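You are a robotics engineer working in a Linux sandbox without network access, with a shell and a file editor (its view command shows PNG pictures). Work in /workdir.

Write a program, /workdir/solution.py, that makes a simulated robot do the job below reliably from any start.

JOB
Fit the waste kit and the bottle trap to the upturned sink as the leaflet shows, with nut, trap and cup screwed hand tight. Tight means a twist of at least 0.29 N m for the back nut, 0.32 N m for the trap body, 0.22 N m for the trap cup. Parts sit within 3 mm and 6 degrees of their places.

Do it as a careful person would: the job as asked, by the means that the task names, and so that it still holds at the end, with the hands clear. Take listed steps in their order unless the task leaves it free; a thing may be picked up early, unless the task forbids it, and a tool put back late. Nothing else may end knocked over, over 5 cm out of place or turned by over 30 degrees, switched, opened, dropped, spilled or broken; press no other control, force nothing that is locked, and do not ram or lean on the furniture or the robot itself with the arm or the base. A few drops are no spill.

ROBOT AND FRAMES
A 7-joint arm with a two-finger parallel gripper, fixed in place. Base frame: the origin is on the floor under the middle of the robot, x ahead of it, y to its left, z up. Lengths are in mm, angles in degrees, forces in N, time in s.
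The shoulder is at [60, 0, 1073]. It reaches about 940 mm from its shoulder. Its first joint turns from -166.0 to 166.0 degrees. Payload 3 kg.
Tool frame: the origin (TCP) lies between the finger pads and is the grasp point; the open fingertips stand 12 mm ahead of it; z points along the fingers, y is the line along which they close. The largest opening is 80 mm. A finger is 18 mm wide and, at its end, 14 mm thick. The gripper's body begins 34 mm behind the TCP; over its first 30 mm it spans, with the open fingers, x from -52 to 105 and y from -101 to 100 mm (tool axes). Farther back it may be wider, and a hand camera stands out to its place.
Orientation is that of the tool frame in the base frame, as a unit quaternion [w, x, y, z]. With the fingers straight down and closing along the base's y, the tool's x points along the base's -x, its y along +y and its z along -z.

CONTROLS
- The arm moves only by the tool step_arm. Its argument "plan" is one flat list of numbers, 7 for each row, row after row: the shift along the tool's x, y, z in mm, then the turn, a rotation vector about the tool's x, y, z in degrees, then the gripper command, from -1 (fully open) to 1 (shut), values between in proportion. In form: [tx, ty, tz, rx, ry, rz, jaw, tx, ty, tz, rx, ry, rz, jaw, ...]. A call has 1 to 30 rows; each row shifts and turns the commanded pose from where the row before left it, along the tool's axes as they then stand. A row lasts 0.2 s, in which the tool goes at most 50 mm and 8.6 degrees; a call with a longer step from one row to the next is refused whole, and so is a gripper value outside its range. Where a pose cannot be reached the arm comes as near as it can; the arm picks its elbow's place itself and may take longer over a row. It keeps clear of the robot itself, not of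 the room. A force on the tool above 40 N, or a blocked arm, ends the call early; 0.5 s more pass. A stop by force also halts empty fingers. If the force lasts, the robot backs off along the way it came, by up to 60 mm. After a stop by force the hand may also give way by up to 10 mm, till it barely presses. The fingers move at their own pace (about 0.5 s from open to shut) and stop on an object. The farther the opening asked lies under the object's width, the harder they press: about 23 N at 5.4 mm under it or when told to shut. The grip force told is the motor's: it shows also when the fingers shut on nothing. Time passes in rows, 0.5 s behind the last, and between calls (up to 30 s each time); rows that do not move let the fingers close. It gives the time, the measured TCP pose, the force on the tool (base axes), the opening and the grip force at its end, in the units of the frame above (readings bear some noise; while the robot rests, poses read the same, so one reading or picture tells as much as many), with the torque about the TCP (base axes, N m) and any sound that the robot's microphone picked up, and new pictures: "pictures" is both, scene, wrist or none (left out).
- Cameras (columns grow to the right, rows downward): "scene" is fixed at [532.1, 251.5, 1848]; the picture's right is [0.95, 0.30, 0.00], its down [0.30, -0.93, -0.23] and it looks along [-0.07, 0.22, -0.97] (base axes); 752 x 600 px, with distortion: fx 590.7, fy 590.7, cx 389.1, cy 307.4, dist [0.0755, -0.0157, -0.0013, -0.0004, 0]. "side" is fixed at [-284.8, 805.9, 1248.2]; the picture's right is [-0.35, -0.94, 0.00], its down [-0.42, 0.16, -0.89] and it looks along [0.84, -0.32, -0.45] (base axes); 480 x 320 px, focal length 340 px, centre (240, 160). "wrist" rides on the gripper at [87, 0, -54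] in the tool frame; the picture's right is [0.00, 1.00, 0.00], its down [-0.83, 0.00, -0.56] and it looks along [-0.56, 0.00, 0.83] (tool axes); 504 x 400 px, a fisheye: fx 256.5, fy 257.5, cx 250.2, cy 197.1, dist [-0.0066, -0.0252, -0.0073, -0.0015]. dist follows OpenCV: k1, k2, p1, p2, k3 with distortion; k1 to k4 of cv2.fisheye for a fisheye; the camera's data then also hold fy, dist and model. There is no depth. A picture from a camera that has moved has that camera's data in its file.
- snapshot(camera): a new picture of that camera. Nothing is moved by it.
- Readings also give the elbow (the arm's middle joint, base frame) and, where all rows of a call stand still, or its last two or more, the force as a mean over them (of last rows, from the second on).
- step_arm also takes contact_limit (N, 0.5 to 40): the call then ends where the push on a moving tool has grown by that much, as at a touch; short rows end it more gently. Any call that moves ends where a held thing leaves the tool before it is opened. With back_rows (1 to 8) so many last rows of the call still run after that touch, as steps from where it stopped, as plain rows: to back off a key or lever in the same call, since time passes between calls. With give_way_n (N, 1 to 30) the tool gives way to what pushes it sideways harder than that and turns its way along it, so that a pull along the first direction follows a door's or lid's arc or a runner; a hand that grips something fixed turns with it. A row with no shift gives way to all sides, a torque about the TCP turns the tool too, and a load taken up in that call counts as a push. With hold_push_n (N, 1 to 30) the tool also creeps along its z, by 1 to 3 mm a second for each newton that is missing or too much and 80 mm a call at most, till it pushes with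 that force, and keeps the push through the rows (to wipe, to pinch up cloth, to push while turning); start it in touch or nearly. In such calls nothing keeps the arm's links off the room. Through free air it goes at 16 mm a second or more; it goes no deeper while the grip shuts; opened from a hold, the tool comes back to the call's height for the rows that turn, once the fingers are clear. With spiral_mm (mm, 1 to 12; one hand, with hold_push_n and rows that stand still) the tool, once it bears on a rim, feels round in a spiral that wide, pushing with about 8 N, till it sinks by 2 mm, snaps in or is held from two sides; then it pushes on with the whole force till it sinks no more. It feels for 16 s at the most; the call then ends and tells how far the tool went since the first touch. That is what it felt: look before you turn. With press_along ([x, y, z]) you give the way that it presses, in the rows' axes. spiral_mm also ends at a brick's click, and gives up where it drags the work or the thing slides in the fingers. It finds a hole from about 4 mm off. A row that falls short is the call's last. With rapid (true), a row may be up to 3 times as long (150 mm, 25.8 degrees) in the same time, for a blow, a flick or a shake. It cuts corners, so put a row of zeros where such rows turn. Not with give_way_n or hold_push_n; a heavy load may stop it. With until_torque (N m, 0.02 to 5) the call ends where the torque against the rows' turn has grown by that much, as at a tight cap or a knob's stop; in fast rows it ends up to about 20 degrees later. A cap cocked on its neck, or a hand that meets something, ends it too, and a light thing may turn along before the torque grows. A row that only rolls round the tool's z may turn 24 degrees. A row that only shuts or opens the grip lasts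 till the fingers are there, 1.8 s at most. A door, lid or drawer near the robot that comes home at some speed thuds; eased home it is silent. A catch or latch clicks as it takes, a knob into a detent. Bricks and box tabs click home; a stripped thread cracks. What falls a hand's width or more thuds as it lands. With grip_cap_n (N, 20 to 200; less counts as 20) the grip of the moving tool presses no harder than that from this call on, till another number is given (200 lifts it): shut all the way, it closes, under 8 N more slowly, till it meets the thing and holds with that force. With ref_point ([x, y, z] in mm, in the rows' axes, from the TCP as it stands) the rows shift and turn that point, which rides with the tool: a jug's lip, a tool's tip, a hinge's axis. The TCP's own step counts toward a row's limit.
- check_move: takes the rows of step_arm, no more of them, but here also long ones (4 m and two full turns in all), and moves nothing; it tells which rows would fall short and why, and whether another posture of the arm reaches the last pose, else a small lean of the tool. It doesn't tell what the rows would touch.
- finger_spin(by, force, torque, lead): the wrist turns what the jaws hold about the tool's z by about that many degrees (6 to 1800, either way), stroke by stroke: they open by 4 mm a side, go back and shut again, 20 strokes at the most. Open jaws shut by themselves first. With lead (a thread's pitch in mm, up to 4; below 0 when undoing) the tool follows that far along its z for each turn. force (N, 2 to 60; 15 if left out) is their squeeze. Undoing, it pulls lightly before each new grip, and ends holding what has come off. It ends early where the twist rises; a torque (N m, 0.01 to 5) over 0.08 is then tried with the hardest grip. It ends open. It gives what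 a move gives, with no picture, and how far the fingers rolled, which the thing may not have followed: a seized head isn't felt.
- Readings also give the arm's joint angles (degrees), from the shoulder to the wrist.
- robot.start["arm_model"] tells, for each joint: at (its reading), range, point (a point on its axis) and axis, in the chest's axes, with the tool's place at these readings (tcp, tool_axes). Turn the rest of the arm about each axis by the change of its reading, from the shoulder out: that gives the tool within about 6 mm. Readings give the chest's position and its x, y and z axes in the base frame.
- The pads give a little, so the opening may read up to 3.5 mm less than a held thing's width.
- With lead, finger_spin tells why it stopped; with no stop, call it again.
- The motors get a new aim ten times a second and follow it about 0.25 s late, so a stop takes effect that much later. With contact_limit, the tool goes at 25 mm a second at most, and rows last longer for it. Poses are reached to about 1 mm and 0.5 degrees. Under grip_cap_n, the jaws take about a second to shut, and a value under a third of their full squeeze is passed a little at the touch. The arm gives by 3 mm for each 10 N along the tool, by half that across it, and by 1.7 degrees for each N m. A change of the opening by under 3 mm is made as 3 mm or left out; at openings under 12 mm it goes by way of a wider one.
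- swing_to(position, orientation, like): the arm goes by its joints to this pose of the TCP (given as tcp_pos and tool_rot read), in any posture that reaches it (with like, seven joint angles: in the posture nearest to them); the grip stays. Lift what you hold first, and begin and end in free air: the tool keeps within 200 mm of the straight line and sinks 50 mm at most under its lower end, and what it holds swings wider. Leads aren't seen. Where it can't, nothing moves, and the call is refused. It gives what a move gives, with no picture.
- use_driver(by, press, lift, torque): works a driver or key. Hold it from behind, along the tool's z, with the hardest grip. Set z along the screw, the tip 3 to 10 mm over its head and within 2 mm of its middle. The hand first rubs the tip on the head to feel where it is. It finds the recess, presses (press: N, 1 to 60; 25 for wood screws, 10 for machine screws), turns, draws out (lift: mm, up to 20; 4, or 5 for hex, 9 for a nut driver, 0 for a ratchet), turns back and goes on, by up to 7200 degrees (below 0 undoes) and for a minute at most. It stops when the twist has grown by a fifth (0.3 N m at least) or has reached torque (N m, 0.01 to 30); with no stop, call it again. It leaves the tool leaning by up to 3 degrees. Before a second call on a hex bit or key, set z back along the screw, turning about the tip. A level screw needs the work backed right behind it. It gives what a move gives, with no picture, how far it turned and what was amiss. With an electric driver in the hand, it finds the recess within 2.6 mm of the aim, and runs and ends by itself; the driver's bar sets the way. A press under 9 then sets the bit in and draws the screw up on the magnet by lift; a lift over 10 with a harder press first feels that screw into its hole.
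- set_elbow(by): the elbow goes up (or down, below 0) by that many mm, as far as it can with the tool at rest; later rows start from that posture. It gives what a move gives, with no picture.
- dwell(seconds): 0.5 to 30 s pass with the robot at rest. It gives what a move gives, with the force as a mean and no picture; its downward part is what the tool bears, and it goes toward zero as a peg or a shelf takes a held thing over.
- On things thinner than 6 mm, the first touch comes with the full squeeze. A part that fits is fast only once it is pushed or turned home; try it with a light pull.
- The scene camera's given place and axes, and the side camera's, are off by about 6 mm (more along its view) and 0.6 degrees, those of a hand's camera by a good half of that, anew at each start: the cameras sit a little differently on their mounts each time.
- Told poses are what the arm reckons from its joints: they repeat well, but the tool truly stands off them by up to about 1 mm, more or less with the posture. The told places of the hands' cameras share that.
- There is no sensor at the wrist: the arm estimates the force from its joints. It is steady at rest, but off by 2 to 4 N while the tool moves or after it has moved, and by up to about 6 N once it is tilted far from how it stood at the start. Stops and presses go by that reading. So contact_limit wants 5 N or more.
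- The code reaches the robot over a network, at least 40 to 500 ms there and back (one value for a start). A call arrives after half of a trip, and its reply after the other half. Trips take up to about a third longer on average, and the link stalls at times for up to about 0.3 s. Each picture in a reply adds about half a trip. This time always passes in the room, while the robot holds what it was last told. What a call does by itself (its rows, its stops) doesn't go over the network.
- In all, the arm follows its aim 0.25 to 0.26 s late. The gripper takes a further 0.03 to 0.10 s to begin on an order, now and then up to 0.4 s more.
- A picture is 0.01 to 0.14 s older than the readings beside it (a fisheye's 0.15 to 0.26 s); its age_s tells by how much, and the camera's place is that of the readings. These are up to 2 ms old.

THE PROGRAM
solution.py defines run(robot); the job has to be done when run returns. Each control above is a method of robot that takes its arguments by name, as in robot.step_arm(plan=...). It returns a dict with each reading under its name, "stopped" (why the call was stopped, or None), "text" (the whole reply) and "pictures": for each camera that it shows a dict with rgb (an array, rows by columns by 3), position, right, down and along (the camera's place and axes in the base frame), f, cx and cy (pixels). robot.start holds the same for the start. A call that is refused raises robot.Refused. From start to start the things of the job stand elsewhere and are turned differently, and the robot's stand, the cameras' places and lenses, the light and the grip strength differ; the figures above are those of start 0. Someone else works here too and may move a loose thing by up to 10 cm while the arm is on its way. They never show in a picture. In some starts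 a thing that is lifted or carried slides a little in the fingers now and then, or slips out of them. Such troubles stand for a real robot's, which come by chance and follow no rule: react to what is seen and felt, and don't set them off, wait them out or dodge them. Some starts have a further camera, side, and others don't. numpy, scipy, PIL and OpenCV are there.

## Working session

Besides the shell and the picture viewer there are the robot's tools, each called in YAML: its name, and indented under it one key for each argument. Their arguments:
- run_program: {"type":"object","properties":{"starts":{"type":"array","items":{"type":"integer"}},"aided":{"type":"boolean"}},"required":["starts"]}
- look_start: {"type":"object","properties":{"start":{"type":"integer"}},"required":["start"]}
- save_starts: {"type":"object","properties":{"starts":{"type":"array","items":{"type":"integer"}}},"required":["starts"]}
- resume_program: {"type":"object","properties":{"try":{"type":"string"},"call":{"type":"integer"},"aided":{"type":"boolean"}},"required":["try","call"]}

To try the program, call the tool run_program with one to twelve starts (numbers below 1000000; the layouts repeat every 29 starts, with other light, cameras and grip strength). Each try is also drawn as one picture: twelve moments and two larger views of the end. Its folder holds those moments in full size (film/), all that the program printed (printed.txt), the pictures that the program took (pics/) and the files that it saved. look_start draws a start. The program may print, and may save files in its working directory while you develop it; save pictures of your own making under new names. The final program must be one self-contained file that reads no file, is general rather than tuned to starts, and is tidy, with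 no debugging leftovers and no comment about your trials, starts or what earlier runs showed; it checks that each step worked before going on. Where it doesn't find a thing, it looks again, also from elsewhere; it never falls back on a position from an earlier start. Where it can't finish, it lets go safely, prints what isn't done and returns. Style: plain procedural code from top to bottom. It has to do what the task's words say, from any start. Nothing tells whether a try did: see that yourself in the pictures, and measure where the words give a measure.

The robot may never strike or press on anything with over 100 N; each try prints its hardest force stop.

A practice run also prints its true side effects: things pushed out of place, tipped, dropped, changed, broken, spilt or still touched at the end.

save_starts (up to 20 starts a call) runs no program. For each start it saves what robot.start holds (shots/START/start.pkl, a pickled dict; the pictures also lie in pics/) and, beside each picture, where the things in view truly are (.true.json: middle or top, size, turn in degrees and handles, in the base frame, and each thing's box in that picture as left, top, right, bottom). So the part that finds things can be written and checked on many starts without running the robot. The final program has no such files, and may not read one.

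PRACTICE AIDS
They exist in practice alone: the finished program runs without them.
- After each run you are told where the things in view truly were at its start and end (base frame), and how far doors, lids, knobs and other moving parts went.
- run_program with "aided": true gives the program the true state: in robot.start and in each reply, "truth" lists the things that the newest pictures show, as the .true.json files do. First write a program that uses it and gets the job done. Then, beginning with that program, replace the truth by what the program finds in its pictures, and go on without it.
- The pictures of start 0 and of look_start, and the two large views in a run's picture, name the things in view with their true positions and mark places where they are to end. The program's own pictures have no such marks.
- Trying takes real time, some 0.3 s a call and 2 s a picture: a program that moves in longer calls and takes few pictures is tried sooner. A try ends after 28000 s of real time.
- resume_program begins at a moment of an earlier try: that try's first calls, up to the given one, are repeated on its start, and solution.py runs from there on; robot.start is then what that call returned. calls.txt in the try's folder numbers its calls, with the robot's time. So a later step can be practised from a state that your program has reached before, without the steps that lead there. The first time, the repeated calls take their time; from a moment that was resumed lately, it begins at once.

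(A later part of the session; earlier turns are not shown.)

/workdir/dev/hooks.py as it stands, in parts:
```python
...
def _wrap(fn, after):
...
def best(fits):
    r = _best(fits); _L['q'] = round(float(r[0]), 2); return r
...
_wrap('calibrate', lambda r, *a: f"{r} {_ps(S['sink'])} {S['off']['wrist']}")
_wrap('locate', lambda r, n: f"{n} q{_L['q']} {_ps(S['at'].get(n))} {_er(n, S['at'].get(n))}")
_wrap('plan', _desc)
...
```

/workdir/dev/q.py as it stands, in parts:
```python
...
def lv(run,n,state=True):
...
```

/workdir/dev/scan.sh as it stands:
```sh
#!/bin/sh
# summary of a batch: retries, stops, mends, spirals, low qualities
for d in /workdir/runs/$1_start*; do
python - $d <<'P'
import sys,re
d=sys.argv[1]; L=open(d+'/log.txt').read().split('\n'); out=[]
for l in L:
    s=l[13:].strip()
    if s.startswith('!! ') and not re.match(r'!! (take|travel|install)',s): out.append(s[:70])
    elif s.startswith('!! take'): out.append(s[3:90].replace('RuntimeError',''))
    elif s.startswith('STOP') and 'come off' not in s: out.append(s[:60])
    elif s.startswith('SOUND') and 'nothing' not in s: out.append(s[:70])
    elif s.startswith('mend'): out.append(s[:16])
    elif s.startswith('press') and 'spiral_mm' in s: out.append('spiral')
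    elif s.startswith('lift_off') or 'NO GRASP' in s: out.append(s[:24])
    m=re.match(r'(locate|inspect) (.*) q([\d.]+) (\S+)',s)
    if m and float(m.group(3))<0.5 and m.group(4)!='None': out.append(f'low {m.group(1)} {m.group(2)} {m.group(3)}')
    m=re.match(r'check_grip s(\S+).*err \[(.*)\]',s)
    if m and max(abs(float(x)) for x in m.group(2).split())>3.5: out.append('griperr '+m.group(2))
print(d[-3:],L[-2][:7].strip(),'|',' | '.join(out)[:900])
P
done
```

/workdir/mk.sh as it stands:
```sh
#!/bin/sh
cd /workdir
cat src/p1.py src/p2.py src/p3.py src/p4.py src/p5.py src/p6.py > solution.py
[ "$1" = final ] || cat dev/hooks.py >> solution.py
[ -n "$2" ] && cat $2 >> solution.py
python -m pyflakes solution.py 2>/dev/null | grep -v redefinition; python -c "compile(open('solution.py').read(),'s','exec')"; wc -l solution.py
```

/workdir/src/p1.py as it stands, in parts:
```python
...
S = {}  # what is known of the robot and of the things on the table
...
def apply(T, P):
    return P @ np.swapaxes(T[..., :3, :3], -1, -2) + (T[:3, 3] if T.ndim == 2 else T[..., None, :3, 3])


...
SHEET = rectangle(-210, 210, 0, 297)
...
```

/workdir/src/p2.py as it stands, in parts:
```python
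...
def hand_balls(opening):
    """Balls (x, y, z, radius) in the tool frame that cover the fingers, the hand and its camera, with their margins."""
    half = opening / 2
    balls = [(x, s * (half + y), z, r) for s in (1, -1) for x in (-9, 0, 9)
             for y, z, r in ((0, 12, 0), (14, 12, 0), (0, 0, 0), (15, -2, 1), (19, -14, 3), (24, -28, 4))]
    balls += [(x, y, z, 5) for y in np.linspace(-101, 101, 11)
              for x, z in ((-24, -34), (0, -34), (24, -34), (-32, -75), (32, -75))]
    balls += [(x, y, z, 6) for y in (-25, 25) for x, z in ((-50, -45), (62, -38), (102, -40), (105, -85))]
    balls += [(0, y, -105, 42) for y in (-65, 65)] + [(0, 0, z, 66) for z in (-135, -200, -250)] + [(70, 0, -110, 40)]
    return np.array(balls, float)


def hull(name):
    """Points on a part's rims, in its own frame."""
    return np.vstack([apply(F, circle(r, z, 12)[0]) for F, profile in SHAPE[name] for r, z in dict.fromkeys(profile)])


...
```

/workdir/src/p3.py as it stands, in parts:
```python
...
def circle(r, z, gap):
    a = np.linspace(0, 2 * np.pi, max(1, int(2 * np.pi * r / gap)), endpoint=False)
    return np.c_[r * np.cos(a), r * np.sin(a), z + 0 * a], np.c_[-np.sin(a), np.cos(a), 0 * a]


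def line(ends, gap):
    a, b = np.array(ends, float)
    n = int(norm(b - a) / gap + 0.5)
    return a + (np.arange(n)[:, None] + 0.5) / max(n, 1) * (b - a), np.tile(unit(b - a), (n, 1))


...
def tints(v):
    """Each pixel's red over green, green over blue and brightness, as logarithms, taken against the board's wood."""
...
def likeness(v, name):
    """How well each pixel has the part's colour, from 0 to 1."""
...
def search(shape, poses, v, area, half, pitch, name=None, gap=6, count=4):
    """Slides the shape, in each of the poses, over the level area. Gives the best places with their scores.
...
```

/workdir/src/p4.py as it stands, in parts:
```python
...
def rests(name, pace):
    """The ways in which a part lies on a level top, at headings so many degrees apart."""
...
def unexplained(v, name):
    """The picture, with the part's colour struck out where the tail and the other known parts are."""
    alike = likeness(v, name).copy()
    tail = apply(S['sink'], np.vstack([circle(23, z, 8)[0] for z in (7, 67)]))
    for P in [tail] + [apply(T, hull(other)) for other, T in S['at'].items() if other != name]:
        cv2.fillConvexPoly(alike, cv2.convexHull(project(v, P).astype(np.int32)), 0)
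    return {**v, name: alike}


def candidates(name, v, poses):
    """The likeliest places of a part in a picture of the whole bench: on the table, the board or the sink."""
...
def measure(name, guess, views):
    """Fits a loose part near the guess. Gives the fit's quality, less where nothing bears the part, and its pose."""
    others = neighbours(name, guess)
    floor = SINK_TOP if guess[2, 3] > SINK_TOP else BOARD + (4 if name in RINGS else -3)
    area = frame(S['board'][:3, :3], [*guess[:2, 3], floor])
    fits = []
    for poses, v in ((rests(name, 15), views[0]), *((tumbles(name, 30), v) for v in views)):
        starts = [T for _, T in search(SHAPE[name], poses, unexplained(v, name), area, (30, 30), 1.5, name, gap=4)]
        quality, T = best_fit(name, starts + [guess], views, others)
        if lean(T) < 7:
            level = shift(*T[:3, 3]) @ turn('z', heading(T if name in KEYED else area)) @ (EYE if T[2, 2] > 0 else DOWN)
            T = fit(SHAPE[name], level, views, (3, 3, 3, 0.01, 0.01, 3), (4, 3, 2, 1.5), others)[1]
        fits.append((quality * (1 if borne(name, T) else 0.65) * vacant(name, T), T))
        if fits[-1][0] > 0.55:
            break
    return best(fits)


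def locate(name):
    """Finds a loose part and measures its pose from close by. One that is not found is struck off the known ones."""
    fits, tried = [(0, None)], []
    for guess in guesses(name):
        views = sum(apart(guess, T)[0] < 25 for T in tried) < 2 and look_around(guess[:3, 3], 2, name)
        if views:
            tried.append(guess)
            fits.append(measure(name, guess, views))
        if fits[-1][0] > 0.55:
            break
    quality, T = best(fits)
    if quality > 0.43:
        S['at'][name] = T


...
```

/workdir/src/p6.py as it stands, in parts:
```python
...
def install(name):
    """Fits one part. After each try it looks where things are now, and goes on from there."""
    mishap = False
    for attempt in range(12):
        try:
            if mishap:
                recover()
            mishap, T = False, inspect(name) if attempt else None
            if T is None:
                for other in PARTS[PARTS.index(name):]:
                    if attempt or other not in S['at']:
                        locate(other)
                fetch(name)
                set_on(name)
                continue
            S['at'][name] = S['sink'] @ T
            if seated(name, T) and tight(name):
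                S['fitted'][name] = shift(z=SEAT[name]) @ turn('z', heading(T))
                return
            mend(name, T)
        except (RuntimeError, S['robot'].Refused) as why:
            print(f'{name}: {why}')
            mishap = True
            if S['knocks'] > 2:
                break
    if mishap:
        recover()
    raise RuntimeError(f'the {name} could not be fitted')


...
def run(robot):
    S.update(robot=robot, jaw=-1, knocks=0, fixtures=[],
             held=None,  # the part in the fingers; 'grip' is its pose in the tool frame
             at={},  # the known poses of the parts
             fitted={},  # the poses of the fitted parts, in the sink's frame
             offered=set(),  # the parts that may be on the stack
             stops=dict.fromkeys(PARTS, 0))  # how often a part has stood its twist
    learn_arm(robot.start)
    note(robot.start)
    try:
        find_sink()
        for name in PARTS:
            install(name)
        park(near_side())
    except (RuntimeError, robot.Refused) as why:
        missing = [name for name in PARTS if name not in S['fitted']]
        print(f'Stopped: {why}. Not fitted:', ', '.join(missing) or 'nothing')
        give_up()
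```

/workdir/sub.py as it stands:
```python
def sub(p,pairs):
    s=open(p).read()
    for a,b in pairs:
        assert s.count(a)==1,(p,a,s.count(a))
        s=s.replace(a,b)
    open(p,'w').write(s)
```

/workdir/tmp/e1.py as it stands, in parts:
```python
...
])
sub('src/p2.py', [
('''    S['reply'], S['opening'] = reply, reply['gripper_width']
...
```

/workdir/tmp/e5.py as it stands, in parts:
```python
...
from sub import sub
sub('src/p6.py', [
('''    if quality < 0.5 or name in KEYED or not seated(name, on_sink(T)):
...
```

```bash
cd /workdir && cp -r src tmp/src_052 && cat sub.py && python - <<'E'
from sub import sub
sub('src/p2.py',[("""for y in (-25, 25) for x, z in ((-50, -45), (62, -38), (102, -40), (105, -85))]""",
"""for y in (-25, 0, 25) for x, z in ((-48, -39), (62, -38), (102, -40), (105, -85))]""")])
sub('src/p4.py',[('''    """The picture, with the part's colour struck out where the tail and the other known parts are."""
    alike = likeness(v, name).copy()
    tail = apply(S['sink'], np.vstack([circle(23, z, 8)[0] for z in (7, 67)]))
    for P in [tail] + [apply(T, hull(other)) for other, T in S['at'].items() if other != name]:
''','''    """The picture, with the part's colour struck out on the tail, the other known parts and the leaflet's drawings."""
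    alike = likeness(v, name).copy()
    tail = apply(S['sink'], np.vstack([circle(23, z, 8)[0] for z in (7, 67)]))
    sheet = apply(S['leaflet'], np.vstack([line(ends, 30)[0] for _, ends in SHEET]))
    for P in [tail, sheet] + [apply(T, hull(other)) for other, T in S['at'].items() if other != name]:
''')])
E
cat dev/t9.py; cat > tmp/a3.py <<'E'
exec(open('/workdir/dev/q.py').read())
import re
# rank of the true place among the candidates of the first scene picture
for d in sorted(glob.glob('/workdir/runs/052_start*'))+sorted(glob.glob('/workdir/runs/050_start*')):
    run=d.split('/')[-1]
    L=open(d+'/log.txt').read()
    n=int(re.search(r'calibrate True.* v(\d+)',L).group(1))
    lv(run,n+1); st=dict(S); v=lv(run,n-4,False); S['at']={}
    tints(v)
    out=[]
    for name in PARTS:
        t=v['truth'].get(name)
        if not t: out.append('?'); continue
        c=candidates(name,v,rests(name,15))
        r=[i for i,T in enumerate(c) if norm(T[:2,3]-t['centre'][:2])<35]
        out.append(str(r[0]) if r else 'X')
        if r: S['at'][name]=c[r[0]]
    print(run,out,flush=True)
E
OMP_NUM_THREADS=1 python tmp/a3.py
```

```text
def sub(p,pairs):
    s=open(p).read()
    for a,b in pairs:
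        assert s.count(a)==1,(p,a,s.count(a))
        s=s.replace(a,b)
    open(p,'w').write(s)
exec(open('/workdir/dev/o.py').read())
S['fitted']={}
def desc(name,T,g,P):
    W=T@g; Q,m=postures(W[None])
    s=f"t{np.degrees(np.arccos(np.clip(-g[2,2],-1,1))):.0f} l{lean(W):.0f} m{m[0]:.0f} r{clearance(W[None],Q,gape(name),solids(name))[0]:.1f} z{g[2,3]:.0f}"
    if P is not None: s+=f" -> {(inv(S['board'])@P)[:2,3].round()} {'up' if P[2,2]>.9 else 'LY' if abs(P[2,2])<.9 else 'DOWN'} l{lean(P@g):.0f} |"
    return s
for run in RUNS[int(sys.argv[1])::2]:
    tr=load_state(run); S['at']=pickle.load(open(run+'/at.pkl','rb'))
    for n in PARTS:
        t0=time.time(); out=''
        try:
            for k in range(4):
                r=plan(n)
                if r is None: out+=' RELAXED'; r=plan(n,least=-3)
                if r is None: raise RuntimeError('none')
                T,g,P=r; out+=' '+desc(n,T,g,P)
                if P is None: break
                S['at'][n]=P
        except RuntimeError as e: out+=' FAIL '+str(e)
        if k>1 or 'FAIL' in out or 'RELAX' in out or (n!=BODY and (k or lean(T@g)>14)): print(int(run[-2:])%29,f'{n:16s} {time.time()-t0:.0f}s',out)
        S['at'][n]=S['sink']@shift(z=SEAT[n])
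052_start238 ['0', '0', '0', '0', '0', '0', '0', '0']
052_start239 ['0', '0', '0', '0', '0', '0', '0', '0']
052_start240 ['0', '0', '0', '0', '0', '0', '0', '0']
052_start241 ['0', '0', '0', '0', '0', '0', '0', '0']
052_start242 ['0', '0', '0', '0', '0', '0', '0', '0']
052_start243 ['0', '0', '0', '0', '0', '0', '0', '0']
052_start244 ['0', '0', '0', '0', '1', '0', '0', '0']
052_start245 ['0', '0', '0', '0', '0', '0', '0', '0']
052_start246 ['0', '0', '0', '0', '0', '0', '0', '0']
052_start247 ['0', '0', '0', '0', '0', '0', '0', '0']
052_start248 ['0', '0', '0', '0', '0', '0', '0', '0']
052_start249 ['0', '1', '0', '0', '1', '0', '0', '0']
050_start226 ['0', '0', '0', '0', '2', '0', '0', '0']
050_start227 ['0', '0', '0', '0', '0', '0', '0', '0']
050_start228 ['0', '0', '0', '0', '1', '0', '0', '0']
050_start229 ['0', '0', '0', '0', '2', '0', '0', '0']
050_start230 ['0', '0', '0', '0', '0', '0', '0', '0']
050_start231 ['0', '0', '0', '0', '1', '0', '0', '0']
050_start232 ['0', '0', '0', '0', '0', '0', '0', '0']
050_start233 ['0', '0', '0', '0', '1', '0', '0', '0']
050_start234 ['0', '0', '0', '0', '0', '0', '0', '0']
050_start235 ['0', '0', '0', '0', '0', '0', '0', '0']
050_start236 ['0', '0', '0', '0', '0', '0', '0', '0']
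050_start237 ['0', '0', '0', '0', '1', '0', '0', '0']
```

```bash
cd /workdir && python - <<'E'
from sub import sub
sub('src/p4.py',[('''def locate(name):
    """Finds a loose part and measures its pose from close by. One that is not found is struck off the known ones."""
''','''def locate(name, doubt=False):
    """Finds a loose part and measures its pose from close by. One that is not found is struck off the known ones.

    With doubt, a fair fit does not end the search.
    """
'''),("""        if fits[-1][0] > 0.55:
            break
    quality, T = best(fits)
    if quality > 0.43:""","""        if fits[-1][0] > (0.72 if doubt else 0.55):
            break
    quality, T = best(fits)
    if quality > 0.43:""")])
sub('src/p6.py',[("""                        locate(other)
""","""                        locate(other, doubt=other == name and attempt in (4, 8))
""")])
sub('dev/hooks.py',[("_wrap('locate', lambda r, n: f","_wrap('locate', lambda r, n, **k: f")])
E
(OMP_NUM_THREADS=1 python dev/t9.py 0 > tmp/t9a.txt 2>&1 &  OMP_NUM_THREADS=1 python dev/t9.py 1 > tmp/t9b.txt 2>&1; wait); cat tmp/t9a.txt tmp/t9b.txt | sort -n | cut -c1-200
```

```text
0 slip washer      0s  t15 l15 m10 r1.8 z9
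0 trap body        10s  t90 l24 m30 r2.6 z-34 -> [ 340. -120.] LY l22 | t82 l9 m53 r13.6 z44 -> [360. -40.] up l82 | t0 l0 m55 r34.4 z46
2 rubber seal      1s  t15 l15 m46 r1.6 z9
2 trap cup         0s  t15 l15 m10 r23.2 z10
8 dip tube         3s  t75 l21 m5 r1.8 z37 -> [-320. -120.] up l75 | t0 l0 m19 r61.5 z36
8 rubber seal      1s  t15 l15 m55 r2.2 z9
8 trap body        11s  t90 l8 m38 r15.5 z-34 -> [380.  60.] LY l9 | t60 l34 m6 r5.0 z47 -> [380.  60.] up l60 | t0 l0 m23 r77.0 z46
9 slip washer      0s  t15 l15 m10 r2.1 z9
9 trap cup         1s  t0 l18 m36 r14.1 z8
10 back nut         2s  t38 l38 m3 r1.6 z10 -> [-380.  -40.] up l38 | t0 l0 m42 r2.0 z7
10 dip tube         3s  t30 l30 m53 r18.2 z39 -> [300.  80.] up l30 | t0 l0 m56 r58.2 z36
11 overflow collar  0s  t15 l15 m3 r5.4 z11
11 trap body        9s  t113 l3 m34 r27.7 z-38 -> [-380.  -40.] LY l27 | t53 l40 m24 r4.2 z48 -> [-380.  -40.] up l52 | t0 l0 m31 r77.0 z46
12 rubber seal      1s  t15 l15 m47 r2.5 z9
12 trap body        10s  t98 l30 m37 r8.3 z-35 -> [300. 100.] LY l25 | t82 l8 m58 r16.4 z44 -> [-300.  120.] up l82 | t0 l0 m54 r60.0 z46
14 back nut         0s  t0 l20 m25 r3.1 z7
14 dip tube         3s  t8 l8 m17 r61.7 z37 -> [380. 120.] up l7 | t0 l0 m24 r61.5 z36
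14 trap body        10s  t90 l14 m41 r13.9 z42 -> [380.  20.] LY l8 | t45 l46 m22 r3.6 z48 -> [380.  20.] up l45 | t0 l0 m47 r42.9 z46
19 overflow collar  0s  t15 l15 m15 r4.2 z8
19 trap cup         1s  t0 l19 m49 r14.1 z8
22 dip tube         2s  t90 l14 m22 r1.4 z33 -> [-400. -120.] up l90 | t0 l0 m56 r61.5 z36
23 dip tube         2s  t30 l30 m42 r11.3 z39 -> [260.  40.] up l30 | t0 l0 m40 r13.2 z36
24 rubber seal      1s  t15 l15 m55 r1.4 z9
24 trap body        10s  t105 l20 m34 r11.8 z-37 -> [-380.  120.] LY l20 | t68 l29 m17 r6.0 z46 -> [-400.   40.] up l68 | t0 l0 m19 r77.0 z46
24 trap cup         7s  t53 l34 m14 r20.8 z10 -> [400. -20.] up l52 | t0 l0 m47 r21.0 z8
26 trap cup         1s  t0 l17 m41 r14.7 z8
28 dip tube         2s  t38 l38 m16 r45.0 z39 -> [260.  40.] up l38 | t0 l0 m46 r13.2 z36
28 overflow collar  0s  t15 l15 m17 r3.0 z8
```

```bash
cd /workdir && ./mk.sh
```

```text
1598 solution.py
```

run_program:
  starts: [275,278,269,250,251,252,253,254,255,256,257,258]
  aided: true

```text
start 275: the program ran to its end; ended at 1368 s after 413 calls; force stops 0; side effects: none; picture: runs/053_start275/film.png
truly, at the start (base frame, mm): rubber seal middle [219.0, 587.0, 762.0], turned -45.0 degrees; overflow collar middle [195.0, 738.0, 762.0], turned 126.0 degrees; slip washer middle [290.0, 658.0, 762.0], turned -45.0 degrees; dip tube middle [822.0, 260.0, 789.0], turned -112.0 degrees; cup seal middle [580.0, 226.0, 762.0], turned -45.0 degrees; back nut middle [69.0, 714.0, 757.0], turned 37.0 degrees; trap body middle [776.0, 160.0, 775.0], turned 159.0 degrees; trap cup middle [609.0, 88.0, 777.0], turned -61.0 degrees
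truly, at the end (base frame, mm): rubber seal middle [458.0, 470.0, 861.0], turned 11.0 degrees; overflow collar middle [470.0, 458.0, 873.0], turned -45.0 degrees; slip washer middle [459.0, 469.0, 885.0], turned -167.0 degrees; dip tube middle [459.0, 470.0, 974.0], turned 6.0 degrees; cup seal middle [459.0, 470.0, 980.0], turned 13.0 degrees; back nut middle [458.0, 470.0, 894.0], turned -2.0 degrees; trap body middle [469.0, 458.0, 946.0], turned -46.0 degrees; trap cup middle [458.0, 470.0, 1007.0], turned 2.0 degrees

start 278: the program ran to its end; ended at 1183 s after 406 calls; force stops 0; side effects: none; picture: runs/053_start278/film.png
truly, at the start (base frame, mm): rubber seal middle [255.0, 552.0, 762.0], turned -45.0 degrees; overflow collar middle [192.0, 765.0, 761.0], turned 111.0 degrees; slip washer middle [325.0, 622.0, 762.0], turned -45.0 degrees; dip tube middle [660.0, 129.0, 789.0], turned 99.0 degrees; cup seal middle [615.0, 191.0, 762.0], turned -45.0 degrees; back nut middle [229.0, 461.0, 759.0], turned 151.0 degrees; trap body middle [711.0, 37.0, 776.0], turned -24.0 degrees; trap cup middle [436.0, 255.0, 777.0], turned -170.0 degrees; upturned sink middle [497.0, 436.0, 835.0], turned -45.0 degrees
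truly, at the end (base frame, mm): rubber seal middle [495.0, 439.0, 861.0], turned -166.0 degrees; overflow collar middle [509.0, 426.0, 873.0], turned -45.0 degrees; dip tube middle [496.0, 440.0, 974.0], turned -139.0 degrees; cup seal middle [496.0, 440.0, 980.0], turned 9.0 degrees; back nut middle [496.0, 440.0, 894.0], turned -92.0 degrees; trap body middle [507.0, 428.0, 946.0], turned -45.0 degrees; trap cup middle [496.0, 440.0, 1007.0], turned -108.0 degrees
overflow collar: stopped in row 4: the held thing left the tool; the commanded pose is now the measured one

start 269: the program ran to its end; ended at 1299 s after 446 calls; force stops 0; side effects: none; picture: runs/053_start269/film.png
truly, at the start (base frame, mm): rubber seal middle [290.0, 516.0, 762.0], turned -45.0 degrees; overflow collar middle [211.0, 567.0, 762.0], turned 50.0 degrees; slip washer middle [361.0, 587.0, 762.0], turned -45.0 degrees; dip tube middle [835.0, 355.0, 756.0], turned 133.0 degrees; cup seal middle [651.0, 156.0, 762.0], turned -45.0 degrees; back nut middle [257.0, 426.0, 759.0], turned 119.0 degrees; trap body middle [816.0, 223.0, 780.0], turned 103.0 degrees; trap cup middle [742.0, 36.0, 777.0], turned 114.0 degrees; upturned sink middle [533.0, 401.0, 835.0], turned -45.0 degrees; sink kit board middle [509.0, 382.0, 750.0], turned -45.0 degrees
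truly, at the end (base frame, mm): rubber seal middle [530.0, 403.0, 861.0], turned 19.0 degrees; overflow collar middle [543.0, 389.0, 873.0], turned -45.0 degrees; dip tube middle [531.0, 402.0, 974.0], turned -65.0 degrees; cup seal middle [530.0, 402.0, 980.0], turned -21.0 degrees; back nut middle [530.0, 402.0, 894.0], turned -130.0 degrees; trap body middle [541.0, 391.0, 946.0], turned -46.0 degrees; trap cup middle [530.0, 402.0, 1007.0], turned -125.0 degrees
slip washer: stopped in row 4: the held thing left the tool; the commanded pose is now the measured one
dip tube: stopped in row 4: the held thing left the tool; the commanded pose is now the measured one

start 250: the program ran to its end; ended at 1043 s after 343 calls; force stops 0; side effects: none; picture: runs/053_start250/film.png
truly, at the start (base frame, mm): rubber seal middle [290.0, 445.0, 762.0], turned -45.0 degrees; overflow collar middle [289.0, 588.0, 762.0], turned -135.0 degrees; slip washer middle [361.0, 516.0, 762.0], turned -45.0 degrees; dip tube middle [713.0, 122.0, 789.0], turned -72.0 degrees; cup seal middle [651.0, 85.0, 762.0], turned -45.0 degrees; back nut middle [137.0, 574.0, 756.0], turned 67.0 degrees; trap body middle [784.0, 201.0, 780.0], turned -168.0 degrees; trap cup middle [750.0, -44.0, 777.0], turned -119.0 degrees; upturned sink middle [533.0, 330.0, 835.0], turned -45.0 degrees; sink kit board middle [509.0, 311.0, 750.0], turned -45.0 degrees
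truly, at the end (base frame, mm): rubber seal middle [530.0, 331.0, 861.0], turned 13.0 degrees; overflow collar middle [543.0, 318.0, 873.0], turned -44.0 degrees; slip washer middle [530.0, 332.0, 885.0], turned 16.0 degrees; dip tube middle [530.0, 332.0, 974.0], turned -132.0 degrees; cup seal middle [530.0, 331.0, 980.0], turned -14.0 degrees; back nut middle [530.0, 331.0, 894.0], turned 1.0 degrees; trap body middle [541.0, 320.0, 946.0], turned -46.0 degrees; trap cup middle [530.0, 331.0, 1007.0], turned -86.0 degrees

start 251: the program ran to its end; ended at 1006 s after 332 calls; force stops 0; side effects: none; picture: runs/053_start251/film.png
truly, at the start (base frame, mm): rubber seal middle [219.0, 658.0, 762.0], turned -45.0 degrees; overflow collar middle [144.0, 807.0, 762.0], turned -44.0 degrees; slip washer middle [290.0, 728.0, 762.0], turned -45.0 degrees; dip tube middle [791.0, 316.0, 789.0], turned -126.0 degrees; cup seal middle [580.0, 297.0, 762.0], turned -45.0 degrees; back nut middle [259.0, 489.0, 759.0], turned -157.0 degrees; trap body middle [675.0, 383.0, 780.0], turned 57.0 degrees; trap cup middle [713.0, 156.0, 774.0], turned 23.0 degrees
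truly, at the end (base frame, mm): rubber seal middle [457.0, 545.0, 861.0], turned 15.0 degrees; overflow collar middle [470.0, 532.0, 873.0], turned -45.0 degrees; slip washer middle [458.0, 545.0, 885.0], turned -166.0 degrees; dip tube middle [457.0, 546.0, 974.0], turned -67.0 degrees; cup seal middle [457.0, 544.0, 980.0], turned 16.0 degrees; back nut middle [457.0, 545.0, 894.0], turned -107.0 degrees; trap body middle [468.0, 534.0, 946.0], turned -45.0 degrees; trap cup middle [457.0, 545.0, 1007.0], turned 84.0 degrees

start 252: the program ran to its end; ended at 1155 s after 352 calls; force stops 0; side effects: none; picture: runs/053_start252/film.png
truly, at the start (base frame, mm): rubber seal middle [255.0, 622.0, 762.0], turned -45.0 degrees; overflow collar middle [199.0, 804.0, 762.0], turned -44.0 degrees; slip washer middle [325.0, 693.0, 762.0], turned -45.0 degrees; dip tube middle [677.0, 148.0, 789.0], turned -96.0 degrees; cup seal middle [615.0, 262.0, 762.0], turned -45.0 degrees; back nut middle [146.0, 682.0, 759.0], turned -127.0 degrees; trap body middle [505.0, 247.0, 779.0], turned 105.0 degrees; trap cup middle [770.0, 166.0, 777.0], turned 135.0 degrees
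truly, at the end (base frame, mm): rubber seal middle [494.0, 509.0, 861.0], turned 17.0 degrees; overflow collar middle [507.0, 496.0, 873.0], turned -45.0 degrees; slip washer middle [494.0, 510.0, 885.0], turned -165.0 degrees; dip tube middle [495.0, 510.0, 974.0], turned 24.0 degrees; cup seal middle [495.0, 510.0, 980.0], turned 14.0 degrees; back nut middle [495.0, 509.0, 894.0], turned 163.0 degrees; trap body middle [506.0, 498.0, 946.0], turned -46.0 degrees; trap cup middle [495.0, 509.0, 1007.0], turned -105.0 degrees

start 253: the program ran to its end; ended at 1025 s after 352 calls; force stops 0; side effects: none; picture: runs/053_start253/film.png
truly, at the start (base frame, mm): rubber seal middle [78.0, 587.0, 762.0], turned -45.0 degrees; overflow collar middle [58.0, 822.0, 762.0], turned -6.0 degrees; slip washer middle [148.0, 658.0, 762.0], turned -45.0 degrees; dip tube middle [513.0, 204.0, 789.0], turned -158.0 degrees; cup seal middle [438.0, 226.0, 762.0], turned -45.0 degrees; back nut middle [-69.0, 688.0, 759.0], turned -174.0 degrees; trap body middle [663.0, 308.0, 779.0], turned -51.0 degrees; trap cup middle [465.0, 90.0, 777.0], turned 35.0 degrees; upturned sink middle [321.0, 471.0, 835.0], turned -45.0 degrees; sink kit board middle [297.0, 453.0, 750.0], turned -45.0 degrees
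truly, at the end (base frame, mm): rubber seal middle [318.0, 473.0, 861.0], turned -142.0 degrees; overflow collar middle [330.0, 460.0, 873.0], turned -45.0 degrees; slip washer middle [319.0, 473.0, 885.0], turned 42.0 degrees; dip tube middle [319.0, 473.0, 974.0], turned -96.0 degrees; cup seal middle [318.0, 474.0, 980.0], turned 43.0 degrees; back nut middle [318.0, 474.0, 894.0], turned -120.0 degrees; trap body middle [329.0, 462.0, 946.0], turned -45.0 degrees; trap cup middle [318.0, 474.0, 1007.0], turned 91.0 degrees
trap cup: the trap cup is no longer where it was

start 254: the program ran to its end; ended at 1120 s after 362 calls; force stops 0; side effects: none; picture: runs/053_start254/film.png
truly, at the start (base frame, mm): rubber seal middle [325.0, 622.0, 762.0], turned -45.0 degrees; overflow collar middle [273.0, 697.0, 762.0], turned 41.0 degrees; slip washer middle [396.0, 693.0, 762.0], turned -45.0 degrees; dip tube middle [844.0, 73.0, 757.0], turned -138.0 degrees; cup seal middle [686.0, 262.0, 762.0], turned -45.0 degrees; back nut middle [380.0, 447.0, 759.0], turned 180.0 degrees; trap body middle [569.0, 258.0, 779.0], turned -19.0 degrees; trap cup middle [671.0, 153.0, 777.0], turned 154.0 degrees; upturned sink middle [568.0, 507.0, 835.0], turned -45.0 degrees; sink kit board middle [544.0, 488.0, 750.0], turned -45.0 degrees
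truly, at the end (base frame, mm): rubber seal middle [565.0, 508.0, 861.0], turned -161.0 degrees; overflow collar middle [578.0, 495.0, 873.0], turned -45.0 degrees; slip washer middle [566.0, 509.0, 885.0], turned -163.0 degrees; dip tube middle [566.0, 509.0, 974.0], turned -111.0 degrees; cup seal middle [566.0, 509.0, 980.0], turned 40.0 degrees; back nut middle [566.0, 509.0, 894.0], turned -128.0 degrees; trap body middle [577.0, 497.0, 946.0], turned -46.0 degrees; trap cup middle [566.0, 509.0, 1007.0], turned -90.0 degrees

start 255: the program ran to its end; ended at 1090 s after 354 calls; force stops 0; side effects: none; picture: runs/053_start255/film.png
truly, at the start (base frame, mm): rubber seal middle [325.0, 552.0, 762.0], turned -45.0 degrees; overflow collar middle [159.0, 626.0, 762.0], turned 46.0 degrees; slip washer middle [396.0, 622.0, 762.0], turned -45.0 degrees; dip tube middle [719.0, 261.0, 789.0], turned 83.0 degrees; cup seal middle [686.0, 191.0, 762.0], turned -45.0 degrees; back nut middle [215.0, 532.0, 759.0], turned -134.0 degrees; trap body middle [915.0, 299.0, 774.0], turned -13.0 degrees; trap cup middle [798.0, 67.0, 777.0], turned 92.0 degrees; upturned sink middle [568.0, 436.0, 835.0], turned -45.0 degrees; sink kit board middle [544.0, 417.0, 750.0], turned -45.0 degrees
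truly, at the end (base frame, mm): rubber seal middle [565.0, 440.0, 861.0], turned -162.0 degrees; overflow collar middle [579.0, 426.0, 873.0], turned -45.0 degrees; slip washer middle [565.0, 440.0, 885.0], turned 17.0 degrees; dip tube middle [566.0, 439.0, 974.0], turned 50.0 degrees; cup seal middle [565.0, 440.0, 980.0], turned 15.0 degrees; back nut middle [566.0, 439.0, 894.0], turned -24.0 degrees; trap body middle [577.0, 428.0, 946.0], turned -46.0 degrees; trap cup middle [566.0, 439.0, 1007.0], turned 169.0 degrees

start 256: the program ran to its end; ended at 1103 s after 346 calls; force stops 0; side effects: none; picture: runs/053_start256/film.png
truly, at the start (base frame, mm): rubber seal middle [290.0, 516.0, 762.0], turned -45.0 degrees; overflow collar middle [201.0, 617.0, 762.0], turned -89.0 degrees; slip washer middle [361.0, 587.0, 762.0], turned -45.0 degrees; dip tube middle [816.0, 83.0, 789.0], turned -20.0 degrees; cup seal middle [651.0, 156.0, 762.0], turned -45.0 degrees; back nut middle [445.0, 660.0, 759.0], turned -81.0 degrees; trap body middle [766.0, 267.0, 780.0], turned 170.0 degrees; trap cup middle [907.0, 137.0, 774.0], turned -108.0 degrees
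truly, at the end (base frame, mm): rubber seal middle [528.0, 403.0, 861.0], turned 21.0 degrees; overflow collar middle [541.0, 389.0, 873.0], turned -45.0 degrees; slip washer middle [529.0, 403.0, 885.0], turned 16.0 degrees; dip tube middle [529.0, 403.0, 974.0], turned 99.0 degrees; cup seal middle [529.0, 402.0, 980.0], turned 14.0 degrees; back nut middle [529.0, 403.0, 894.0], turned -151.0 degrees; trap body middle [541.0, 392.0, 946.0], turned -44.0 degrees; trap cup middle [529.0, 403.0, 1007.0], turned 15.0 degrees

start 257: the program ran to its end; ended at 1139 s after 371 calls; force stops 0; side effects: none; picture: runs/053_start257/film.png
truly, at the start (base frame, mm): rubber seal middle [219.0, 587.0, 762.0], turned -45.0 degrees; overflow collar middle [222.0, 792.0, 762.0], turned -108.0 degrees; slip washer middle [290.0, 658.0, 762.0], turned -45.0 degrees; dip tube middle [803.0, 226.0, 789.0], turned 11.0 degrees; cup seal middle [580.0, 226.0, 762.0], turned -45.0 degrees; back nut middle [103.0, 631.0, 759.0], turned -107.0 degrees; trap body middle [757.0, 303.0, 780.0], turned 143.0 degrees; trap cup middle [409.0, 264.0, 777.0], turned -99.0 degrees; upturned sink middle [462.0, 471.0, 835.0], turned -45.0 degrees
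truly, at the end (base frame, mm): rubber seal middle [460.0, 473.0, 861.0], turned 8.0 degrees; overflow collar middle [472.0, 459.0, 873.0], turned -44.0 degrees; dip tube middle [460.0, 473.0, 975.0], turned 131.0 degrees; cup seal middle [460.0, 472.0, 980.0], turned 0.0 degrees; back nut middle [460.0, 473.0, 894.0], turned 156.0 degrees; trap body middle [472.0, 462.0, 947.0], turned -41.0 degrees; trap cup middle [460.0, 473.0, 1007.0], turned -66.0 degrees
overflow collar: the overflow collar is no longer where it was

start 258: the program ran to its end; ended at 1000 s after 338 calls; force stops 0; side effects: none; picture: runs/053_start258/film.png
truly, at the start (base frame, mm): rubber seal middle [78.0, 658.0, 762.0], turned -45.0 degrees; overflow collar middle [87.0, 523.0, 762.0], turned -20.0 degrees; slip washer middle [148.0, 728.0, 762.0], turned -45.0 degrees; dip tube middle [407.0, 211.0, 789.0], turned -120.0 degrees; cup seal middle [438.0, 297.0, 762.0], turned -45.0 degrees; back nut middle [-7.0, 734.0, 759.0], turned 70.0 degrees; trap body middle [707.0, 318.0, 776.0], turned -65.0 degrees; trap cup middle [564.0, 145.0, 773.0], turned 75.0 degrees; upturned sink middle [321.0, 542.0, 835.0], turned -45.0 degrees; sink kit board middle [297.0, 523.0, 750.0], turned -45.0 degrees
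truly, at the end (base frame, mm): rubber seal middle [318.0, 544.0, 861.0], turned -131.0 degrees; overflow collar middle [332.0, 531.0, 873.0], turned -45.0 degrees; slip washer middle [318.0, 544.0, 885.0], turned 47.0 degrees; dip tube middle [319.0, 544.0, 974.0], turned -64.0 degrees; cup seal middle [319.0, 545.0, 980.0], turned 40.0 degrees; back nut middle [318.0, 545.0, 894.0], turned 0.0 degrees; trap body middle [329.0, 533.0, 946.0], turned -46.0 degrees; trap cup middle [318.0, 545.0, 1007.0], turned 132.0 degrees
```

```bash
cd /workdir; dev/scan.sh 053
```

```text
250 1042 | mend trap body v
251 1006 | mend slip washer
252 1155 | mend back nut v4 | mend trap body v
253 1025 | take trap cup:  the trap cup is no longer where it was q 0.71 w 73.4 v76
254 1120 | mend rubber seal
255 1090 | mend rubber seal
256 1103 | 
257 1139 | take overflow collar:  the overflow collar is no longer where it was q 0.82
258 1000 | mend rubber seal
269 1299 | STOP stopped in row 4: the held thing left the tool; the com | mend back nut v7 | STOP stopped in row 4: the held thing left the tool; the com | take dip tube:  stopped in row 4: the held thing left the tool; the command
275 1368 | mend rubber seal | mend slip washer
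278 1183 | griperr -2.2  3.5 -4.2 | griperr -1.9  4.1 -3.5 | mend rubber seal | STOP stopped in row 4: the held thing left the tool; the com | mend trap body v | griperr -0.4  1.1 -5. 
```

View /workdir/runs/053_start269/film.png

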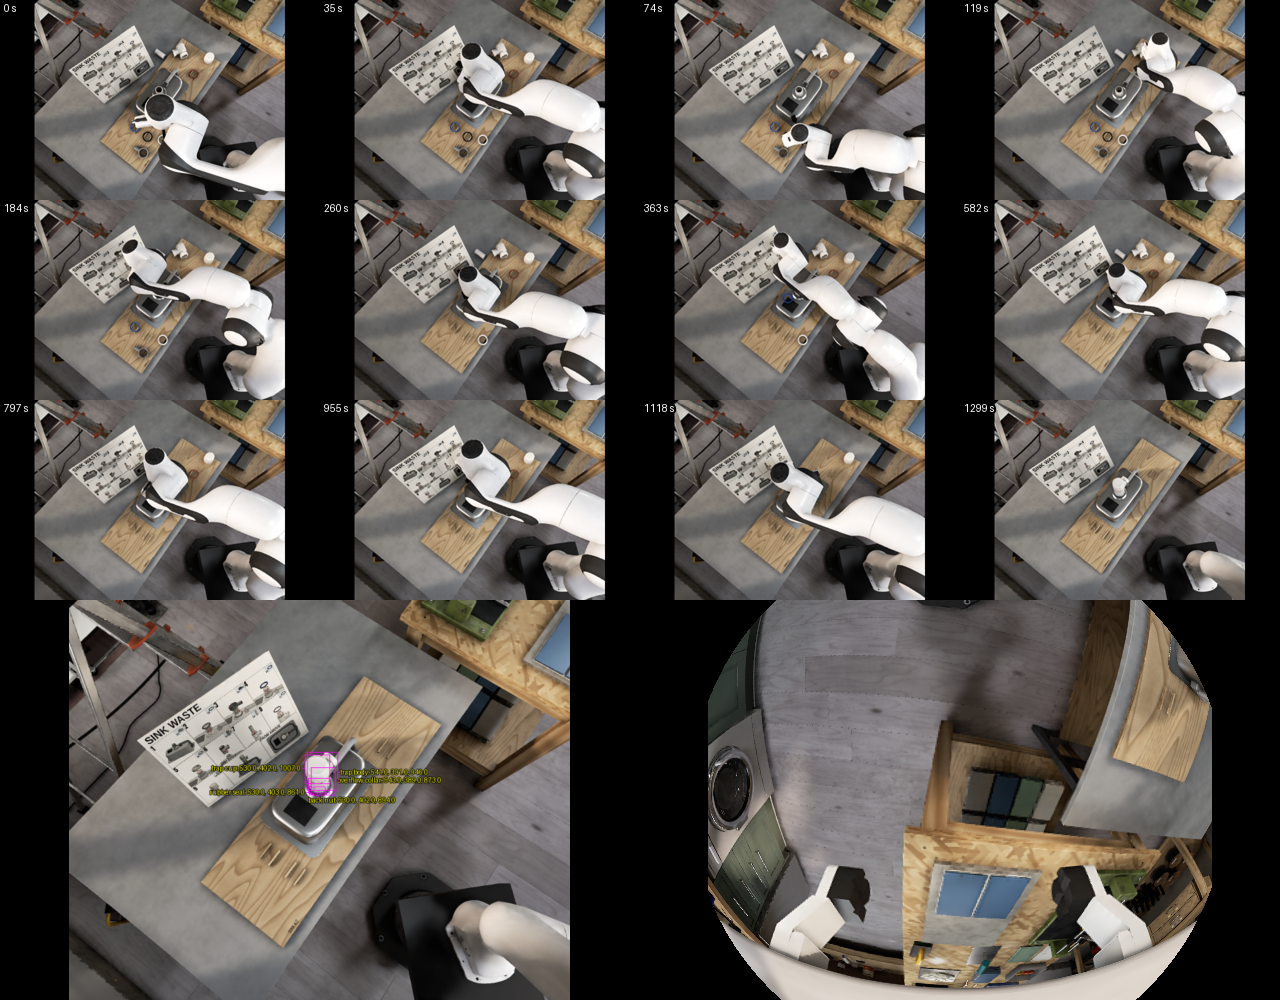

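```bash
cd /workdir && for s in 250 251 252 254 255 258 275 278 269; do echo "== $s"; grep -n -B9 " mend " runs/053_start$s/log.txt | grep -E "inspect|spin|let_go|mend|come_down" | cut -c14-200; done | head -90
```

```text
== 250
2   spin ('trap body', 35, 0.54) False ['fingers rolled: 35.0'] [ -0.2  -0.5 140.5] w67.2 j[ 20.  10.  15. 119.  -2.  52. -29.] v64
0   inspect trap body q0.64 [-0.2  0.1 95. ] h2.0 l0.3 TRUE [542.0, 321.0, 947.0] y-43.0 t0 v67
5    come_down ('trap body', np.float64(140.54425462747668), np.float64(46.70041401171963), 80) left 0.0 [ -0.    0.6 141.1] h-88.2 l180.0 v67
6    spin ('trap body', 60, 0.38) True ['fingers rolled: 1.0'] [ -0.4   0.7 141.4] w67.6 j[ 22.  10.  14. 118.  -3.  52.   2.] v67
7    spin ('trap body', 35, 0.54) False ['fingers rolled: 35.0'] [ -0.2   0.5 141.4] w67.2 j[ 24.  10.  11. 118.  -2.  52.  41.] v67
8   mend trap body v67
== 251
0   inspect slip washer q0.81 [ 0.   0.2 40.8] h-15.0 l15.9 TRUE [460.0, 544.0, 894.0] y-165.0 t17 v42
3    come_down ('slip washer', np.float64(45.780151860149886), np.float64(-73.49463613197473), 76) left 0.0 [-0.2 -0.2 47. ] h-27.9 l179.8 v42
3    come_down ('slip washer', 48, np.float64(16.50536386802527), 50.4) left 0.0 [-0.8  0.1 48.2] h61.8 l179.9 v42
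4   mend slip washer v42
== 252
8   spin ('back nut', 35, 0.45) False ['fingers rolled: 35.0'] [-0.2  0.  49.3] w76.8 j[49. 32.  1. 99. -2. 49. 77.] v46
6   inspect back nut q0.7 [-0.1  0.1 41.3] h-0.0 l0.4 TRUE [495.0, 510.0, 894.0] y164.0 t0 v49
2    come_down ('back nut', np.float64(48.26198908347601), np.float64(-45.28776957267058), 80) left 0.0 [-0.4  0.3 47.9] h-0.3 l179.7 v49
3    spin ('back nut', 60, 0.35) True ['fingers rolled: 1.0'] [-0.6 -0.1 48.1] w76.6 j[ 43.  32.   8.  99.  -5.  49. -77.] v49
4    spin ('back nut', 35, 0.45) False ['fingers rolled: 35.0'] [-0.2 -1.3 48.4] w76.6 j[ 41.  32.  10.  99.  -7.  49. -41.] v49
5   mend back nut v49
3   spin ('trap body', 35, 0.54) False ['fingers rolled: 35.0'] [  0.1  -0.2 139.5] w67.7 j[45. 25.  5. 95. -1. 60. 77.] v61
1   inspect trap body q0.64 [-0.1  0.2 94.7] h6.2 l0.2 TRUE [507.0, 500.0, 947.0] y-39.0 t0 v64
6    come_down ('trap body', np.float64(140.18915055731884), np.float64(50.60055140375004), 80) left 0.0 [  0.4  -0.4 139.8] h-83.5 l179.7 v64
7    spin ('trap body', 60, 0.38) True ['fingers rolled: 1.0'] [ -0.1  -0.5 140.1] w67.6 j[54. 25. -5. 95.  2. 60.  9.] v64
8    spin ('trap body', 35, 0.54) True ['fingers rolled: 1.0'] [ -0.2  -0.2 140. ] w66.6 j[54. 25. -5. 95.  2. 60. 14.] v64
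9   mend trap body v64
== 254
    inspect rubber seal q0.79 [-0.5  0.9 42.2] h150.0 l24.4 TRUE [565.0, 510.0, 895.0] y-165.0 t22 v30
     come_down ('rubber seal', np.float64(47.19438113553508), np.float64(107.88109674440079), 76) left 0.0 [ 0.6  0.1 46.9] h-26.8 l179.8 v30
     come_down ('rubber seal', 37, np.float64(197.8810967444008), 50.8) left 0.0 [-0.1 -0.1 37.4] h-116.8 l180.0 v30
    mend rubber seal v30
== 255
    inspect rubber seal q0.68 [-1.2 -0.3 42.8] h1.1 l24.4 TRUE [565.0, 439.0, 895.0] y-162.0 t22 v30
     come_down ('rubber seal', np.float64(47.77113472480778), np.float64(119.88625618057155), 76) left 0.0 [-0.2  0.3 46.9] h-14.2 l179.8 v30
     come_down ('rubber seal', 37, np.float64(209.88625618057154), 50.8) left 0.0 [ 0.7  0.5 36.4] h-104.6 l179.9 v30
    mend rubber seal v30
== 258
    inspect rubber seal q0.68 [-1.2 -0.5 41.6] h-0.4 l22.9 TRUE [317.0, 545.0, 894.0] y-131.0 t22 v30
     come_down ('rubber seal', np.float64(46.60191882542733), np.float64(-212.4215172867335), 76) left 0.0 [-0.2  0.4 46.7] h12.0 l179.8 v30
     come_down ('rubber seal', 37, np.float64(-122.42151728673349), 50.8) left 20.0 [-0.  -0.  57.1] h-78.2 l180.0 v30
    mend rubber seal v30
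== 275
    inspect rubber seal q0.63 [-0.9 -0.6 42.7] h180.0 l22.9 TRUE [459.0, 475.0, 894.0] y14.0 t21 v30
     come_down ('rubber seal', np.float64(47.66949956468591), np.float64(132.1838290589556), 76) left 0.0 [-1.1  0.9 48.1] h-2.0 l179.6 v30
0    come_down ('rubber seal', 37, np.float64(222.1838290589556), 50.8) left 0.0 [-0.3  0.5 36.7] h-92.0 l179.8 v30
1   mend rubber seal v30
0   inspect slip washer q0.69 [-0.1  0.4 39.5] h-179.9 l13.3 TRUE [460.0, 474.0, 894.0] y-166.0 t15 v47
6    come_down ('slip washer', 45, np.float64(-216.27701222500008), 76) left 0.0 [ 0.2  0.1 45.2] h9.1 l179.7 v47
5    come_down ('slip washer', 48, np.float64(-126.27701222500008), 50.4) left 0.0 [ 0.3  0.5 48.4] h-80.7 l179.8 v47
6   mend slip washer v47
== 278
    inspect rubber seal q0.7 [ 0.6 -0.2 42.1] h45.6 l25.3 TRUE [496.0, 438.0, 894.0] y-167.0 t21 v28
     come_down ('rubber seal', np.float64(47.06427513614369), np.float64(-19.0663277013765), 76) left 0.0 [-0.6  0.2 47.4] h26.4 l179.6 v28
     come_down ('rubber seal', 37, np.float64(70.93367229862349), 50.8) left 0.0 [-0.5  0.3 36.2] h-63.7 l179.9 v28
    mend rubber seal v28
90   spin ('trap body', 35, 0.54) False ['fingers rolled: 35.0'] [  0.3  -1.5 141.6] w67.5 j[ 36.  17.  10. 108.  -4.  55.  87.] v85
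98   inspect trap body q0.63 [ 0.2 -0.1 95.1] h8.4 l0.5 TRUE [508.0, 430.0, 947.0] y-37.0 t0 v88
01    come_down ('trap body', np.float64(140.57379988438822), np.float64(53.23182415919918), 80) left 0.0 [ -0.5  -0.2 140.6] h-81.6 l179.8 v88
02    spin ('trap body', 60, 0.38) True ['fingers rolled: 1.0'] [  0.3   0.4 140.8] w67.8 j[ 29.  17.  18. 108.  -6.  55.   8.] v88
03    spin ('trap body', 35, 0.54) False ['fingers rolled: 35.0'] [  0.7   0.1 140.8] w67.2 j[ 33.  17.  14. 108.  -5.  55.  42.] v88
04   mend trap body v88
== 269
5   spin ('back nut', 35, 0.45) False ['fingers rolled: 35.0'] [ 0.9 -1.7 49.8] w76.6 j[ 24.  25.  17. 112. -10.  44. -24.] v67
4   inspect back nut q0.68 [-0.1  0.  42. ] h0.0 l1.0 TRUE [530.0, 403.0, 894.0] y-130.0 t0 v70
1    come_down ('back nut', np.float64(48.96378021959936), np.float64(-45.366671070221074), 80) left 0.0 [ 0.4  0.2 49.1] h-0.0 l179.9 v70
2    spin ('back nut', 60, 0.35) True ['fingers rolled: 1.0'] [-0.7 -0.3 48.7] w76.8 j[ 18.  26.  24. 112. -15.  45. -78.] v70
3    spin ('back nut', 35, 0.45) True ['fingers rolled: 0.0'] [-0.9 -0.4 48.8] w75.9 j[ 18.  26.  24. 112. -14.  45. -77.] v70
4   mend back nut v70
```

```bash
cd /workdir && python - <<'E'
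from sub import sub
sub('src/p6.py',[("    except (RuntimeError, robot.Refused) as why:\n        missing","    except Exception as why:\n        missing")])
E
./mk.sh
```

```text
1598 solution.py
```

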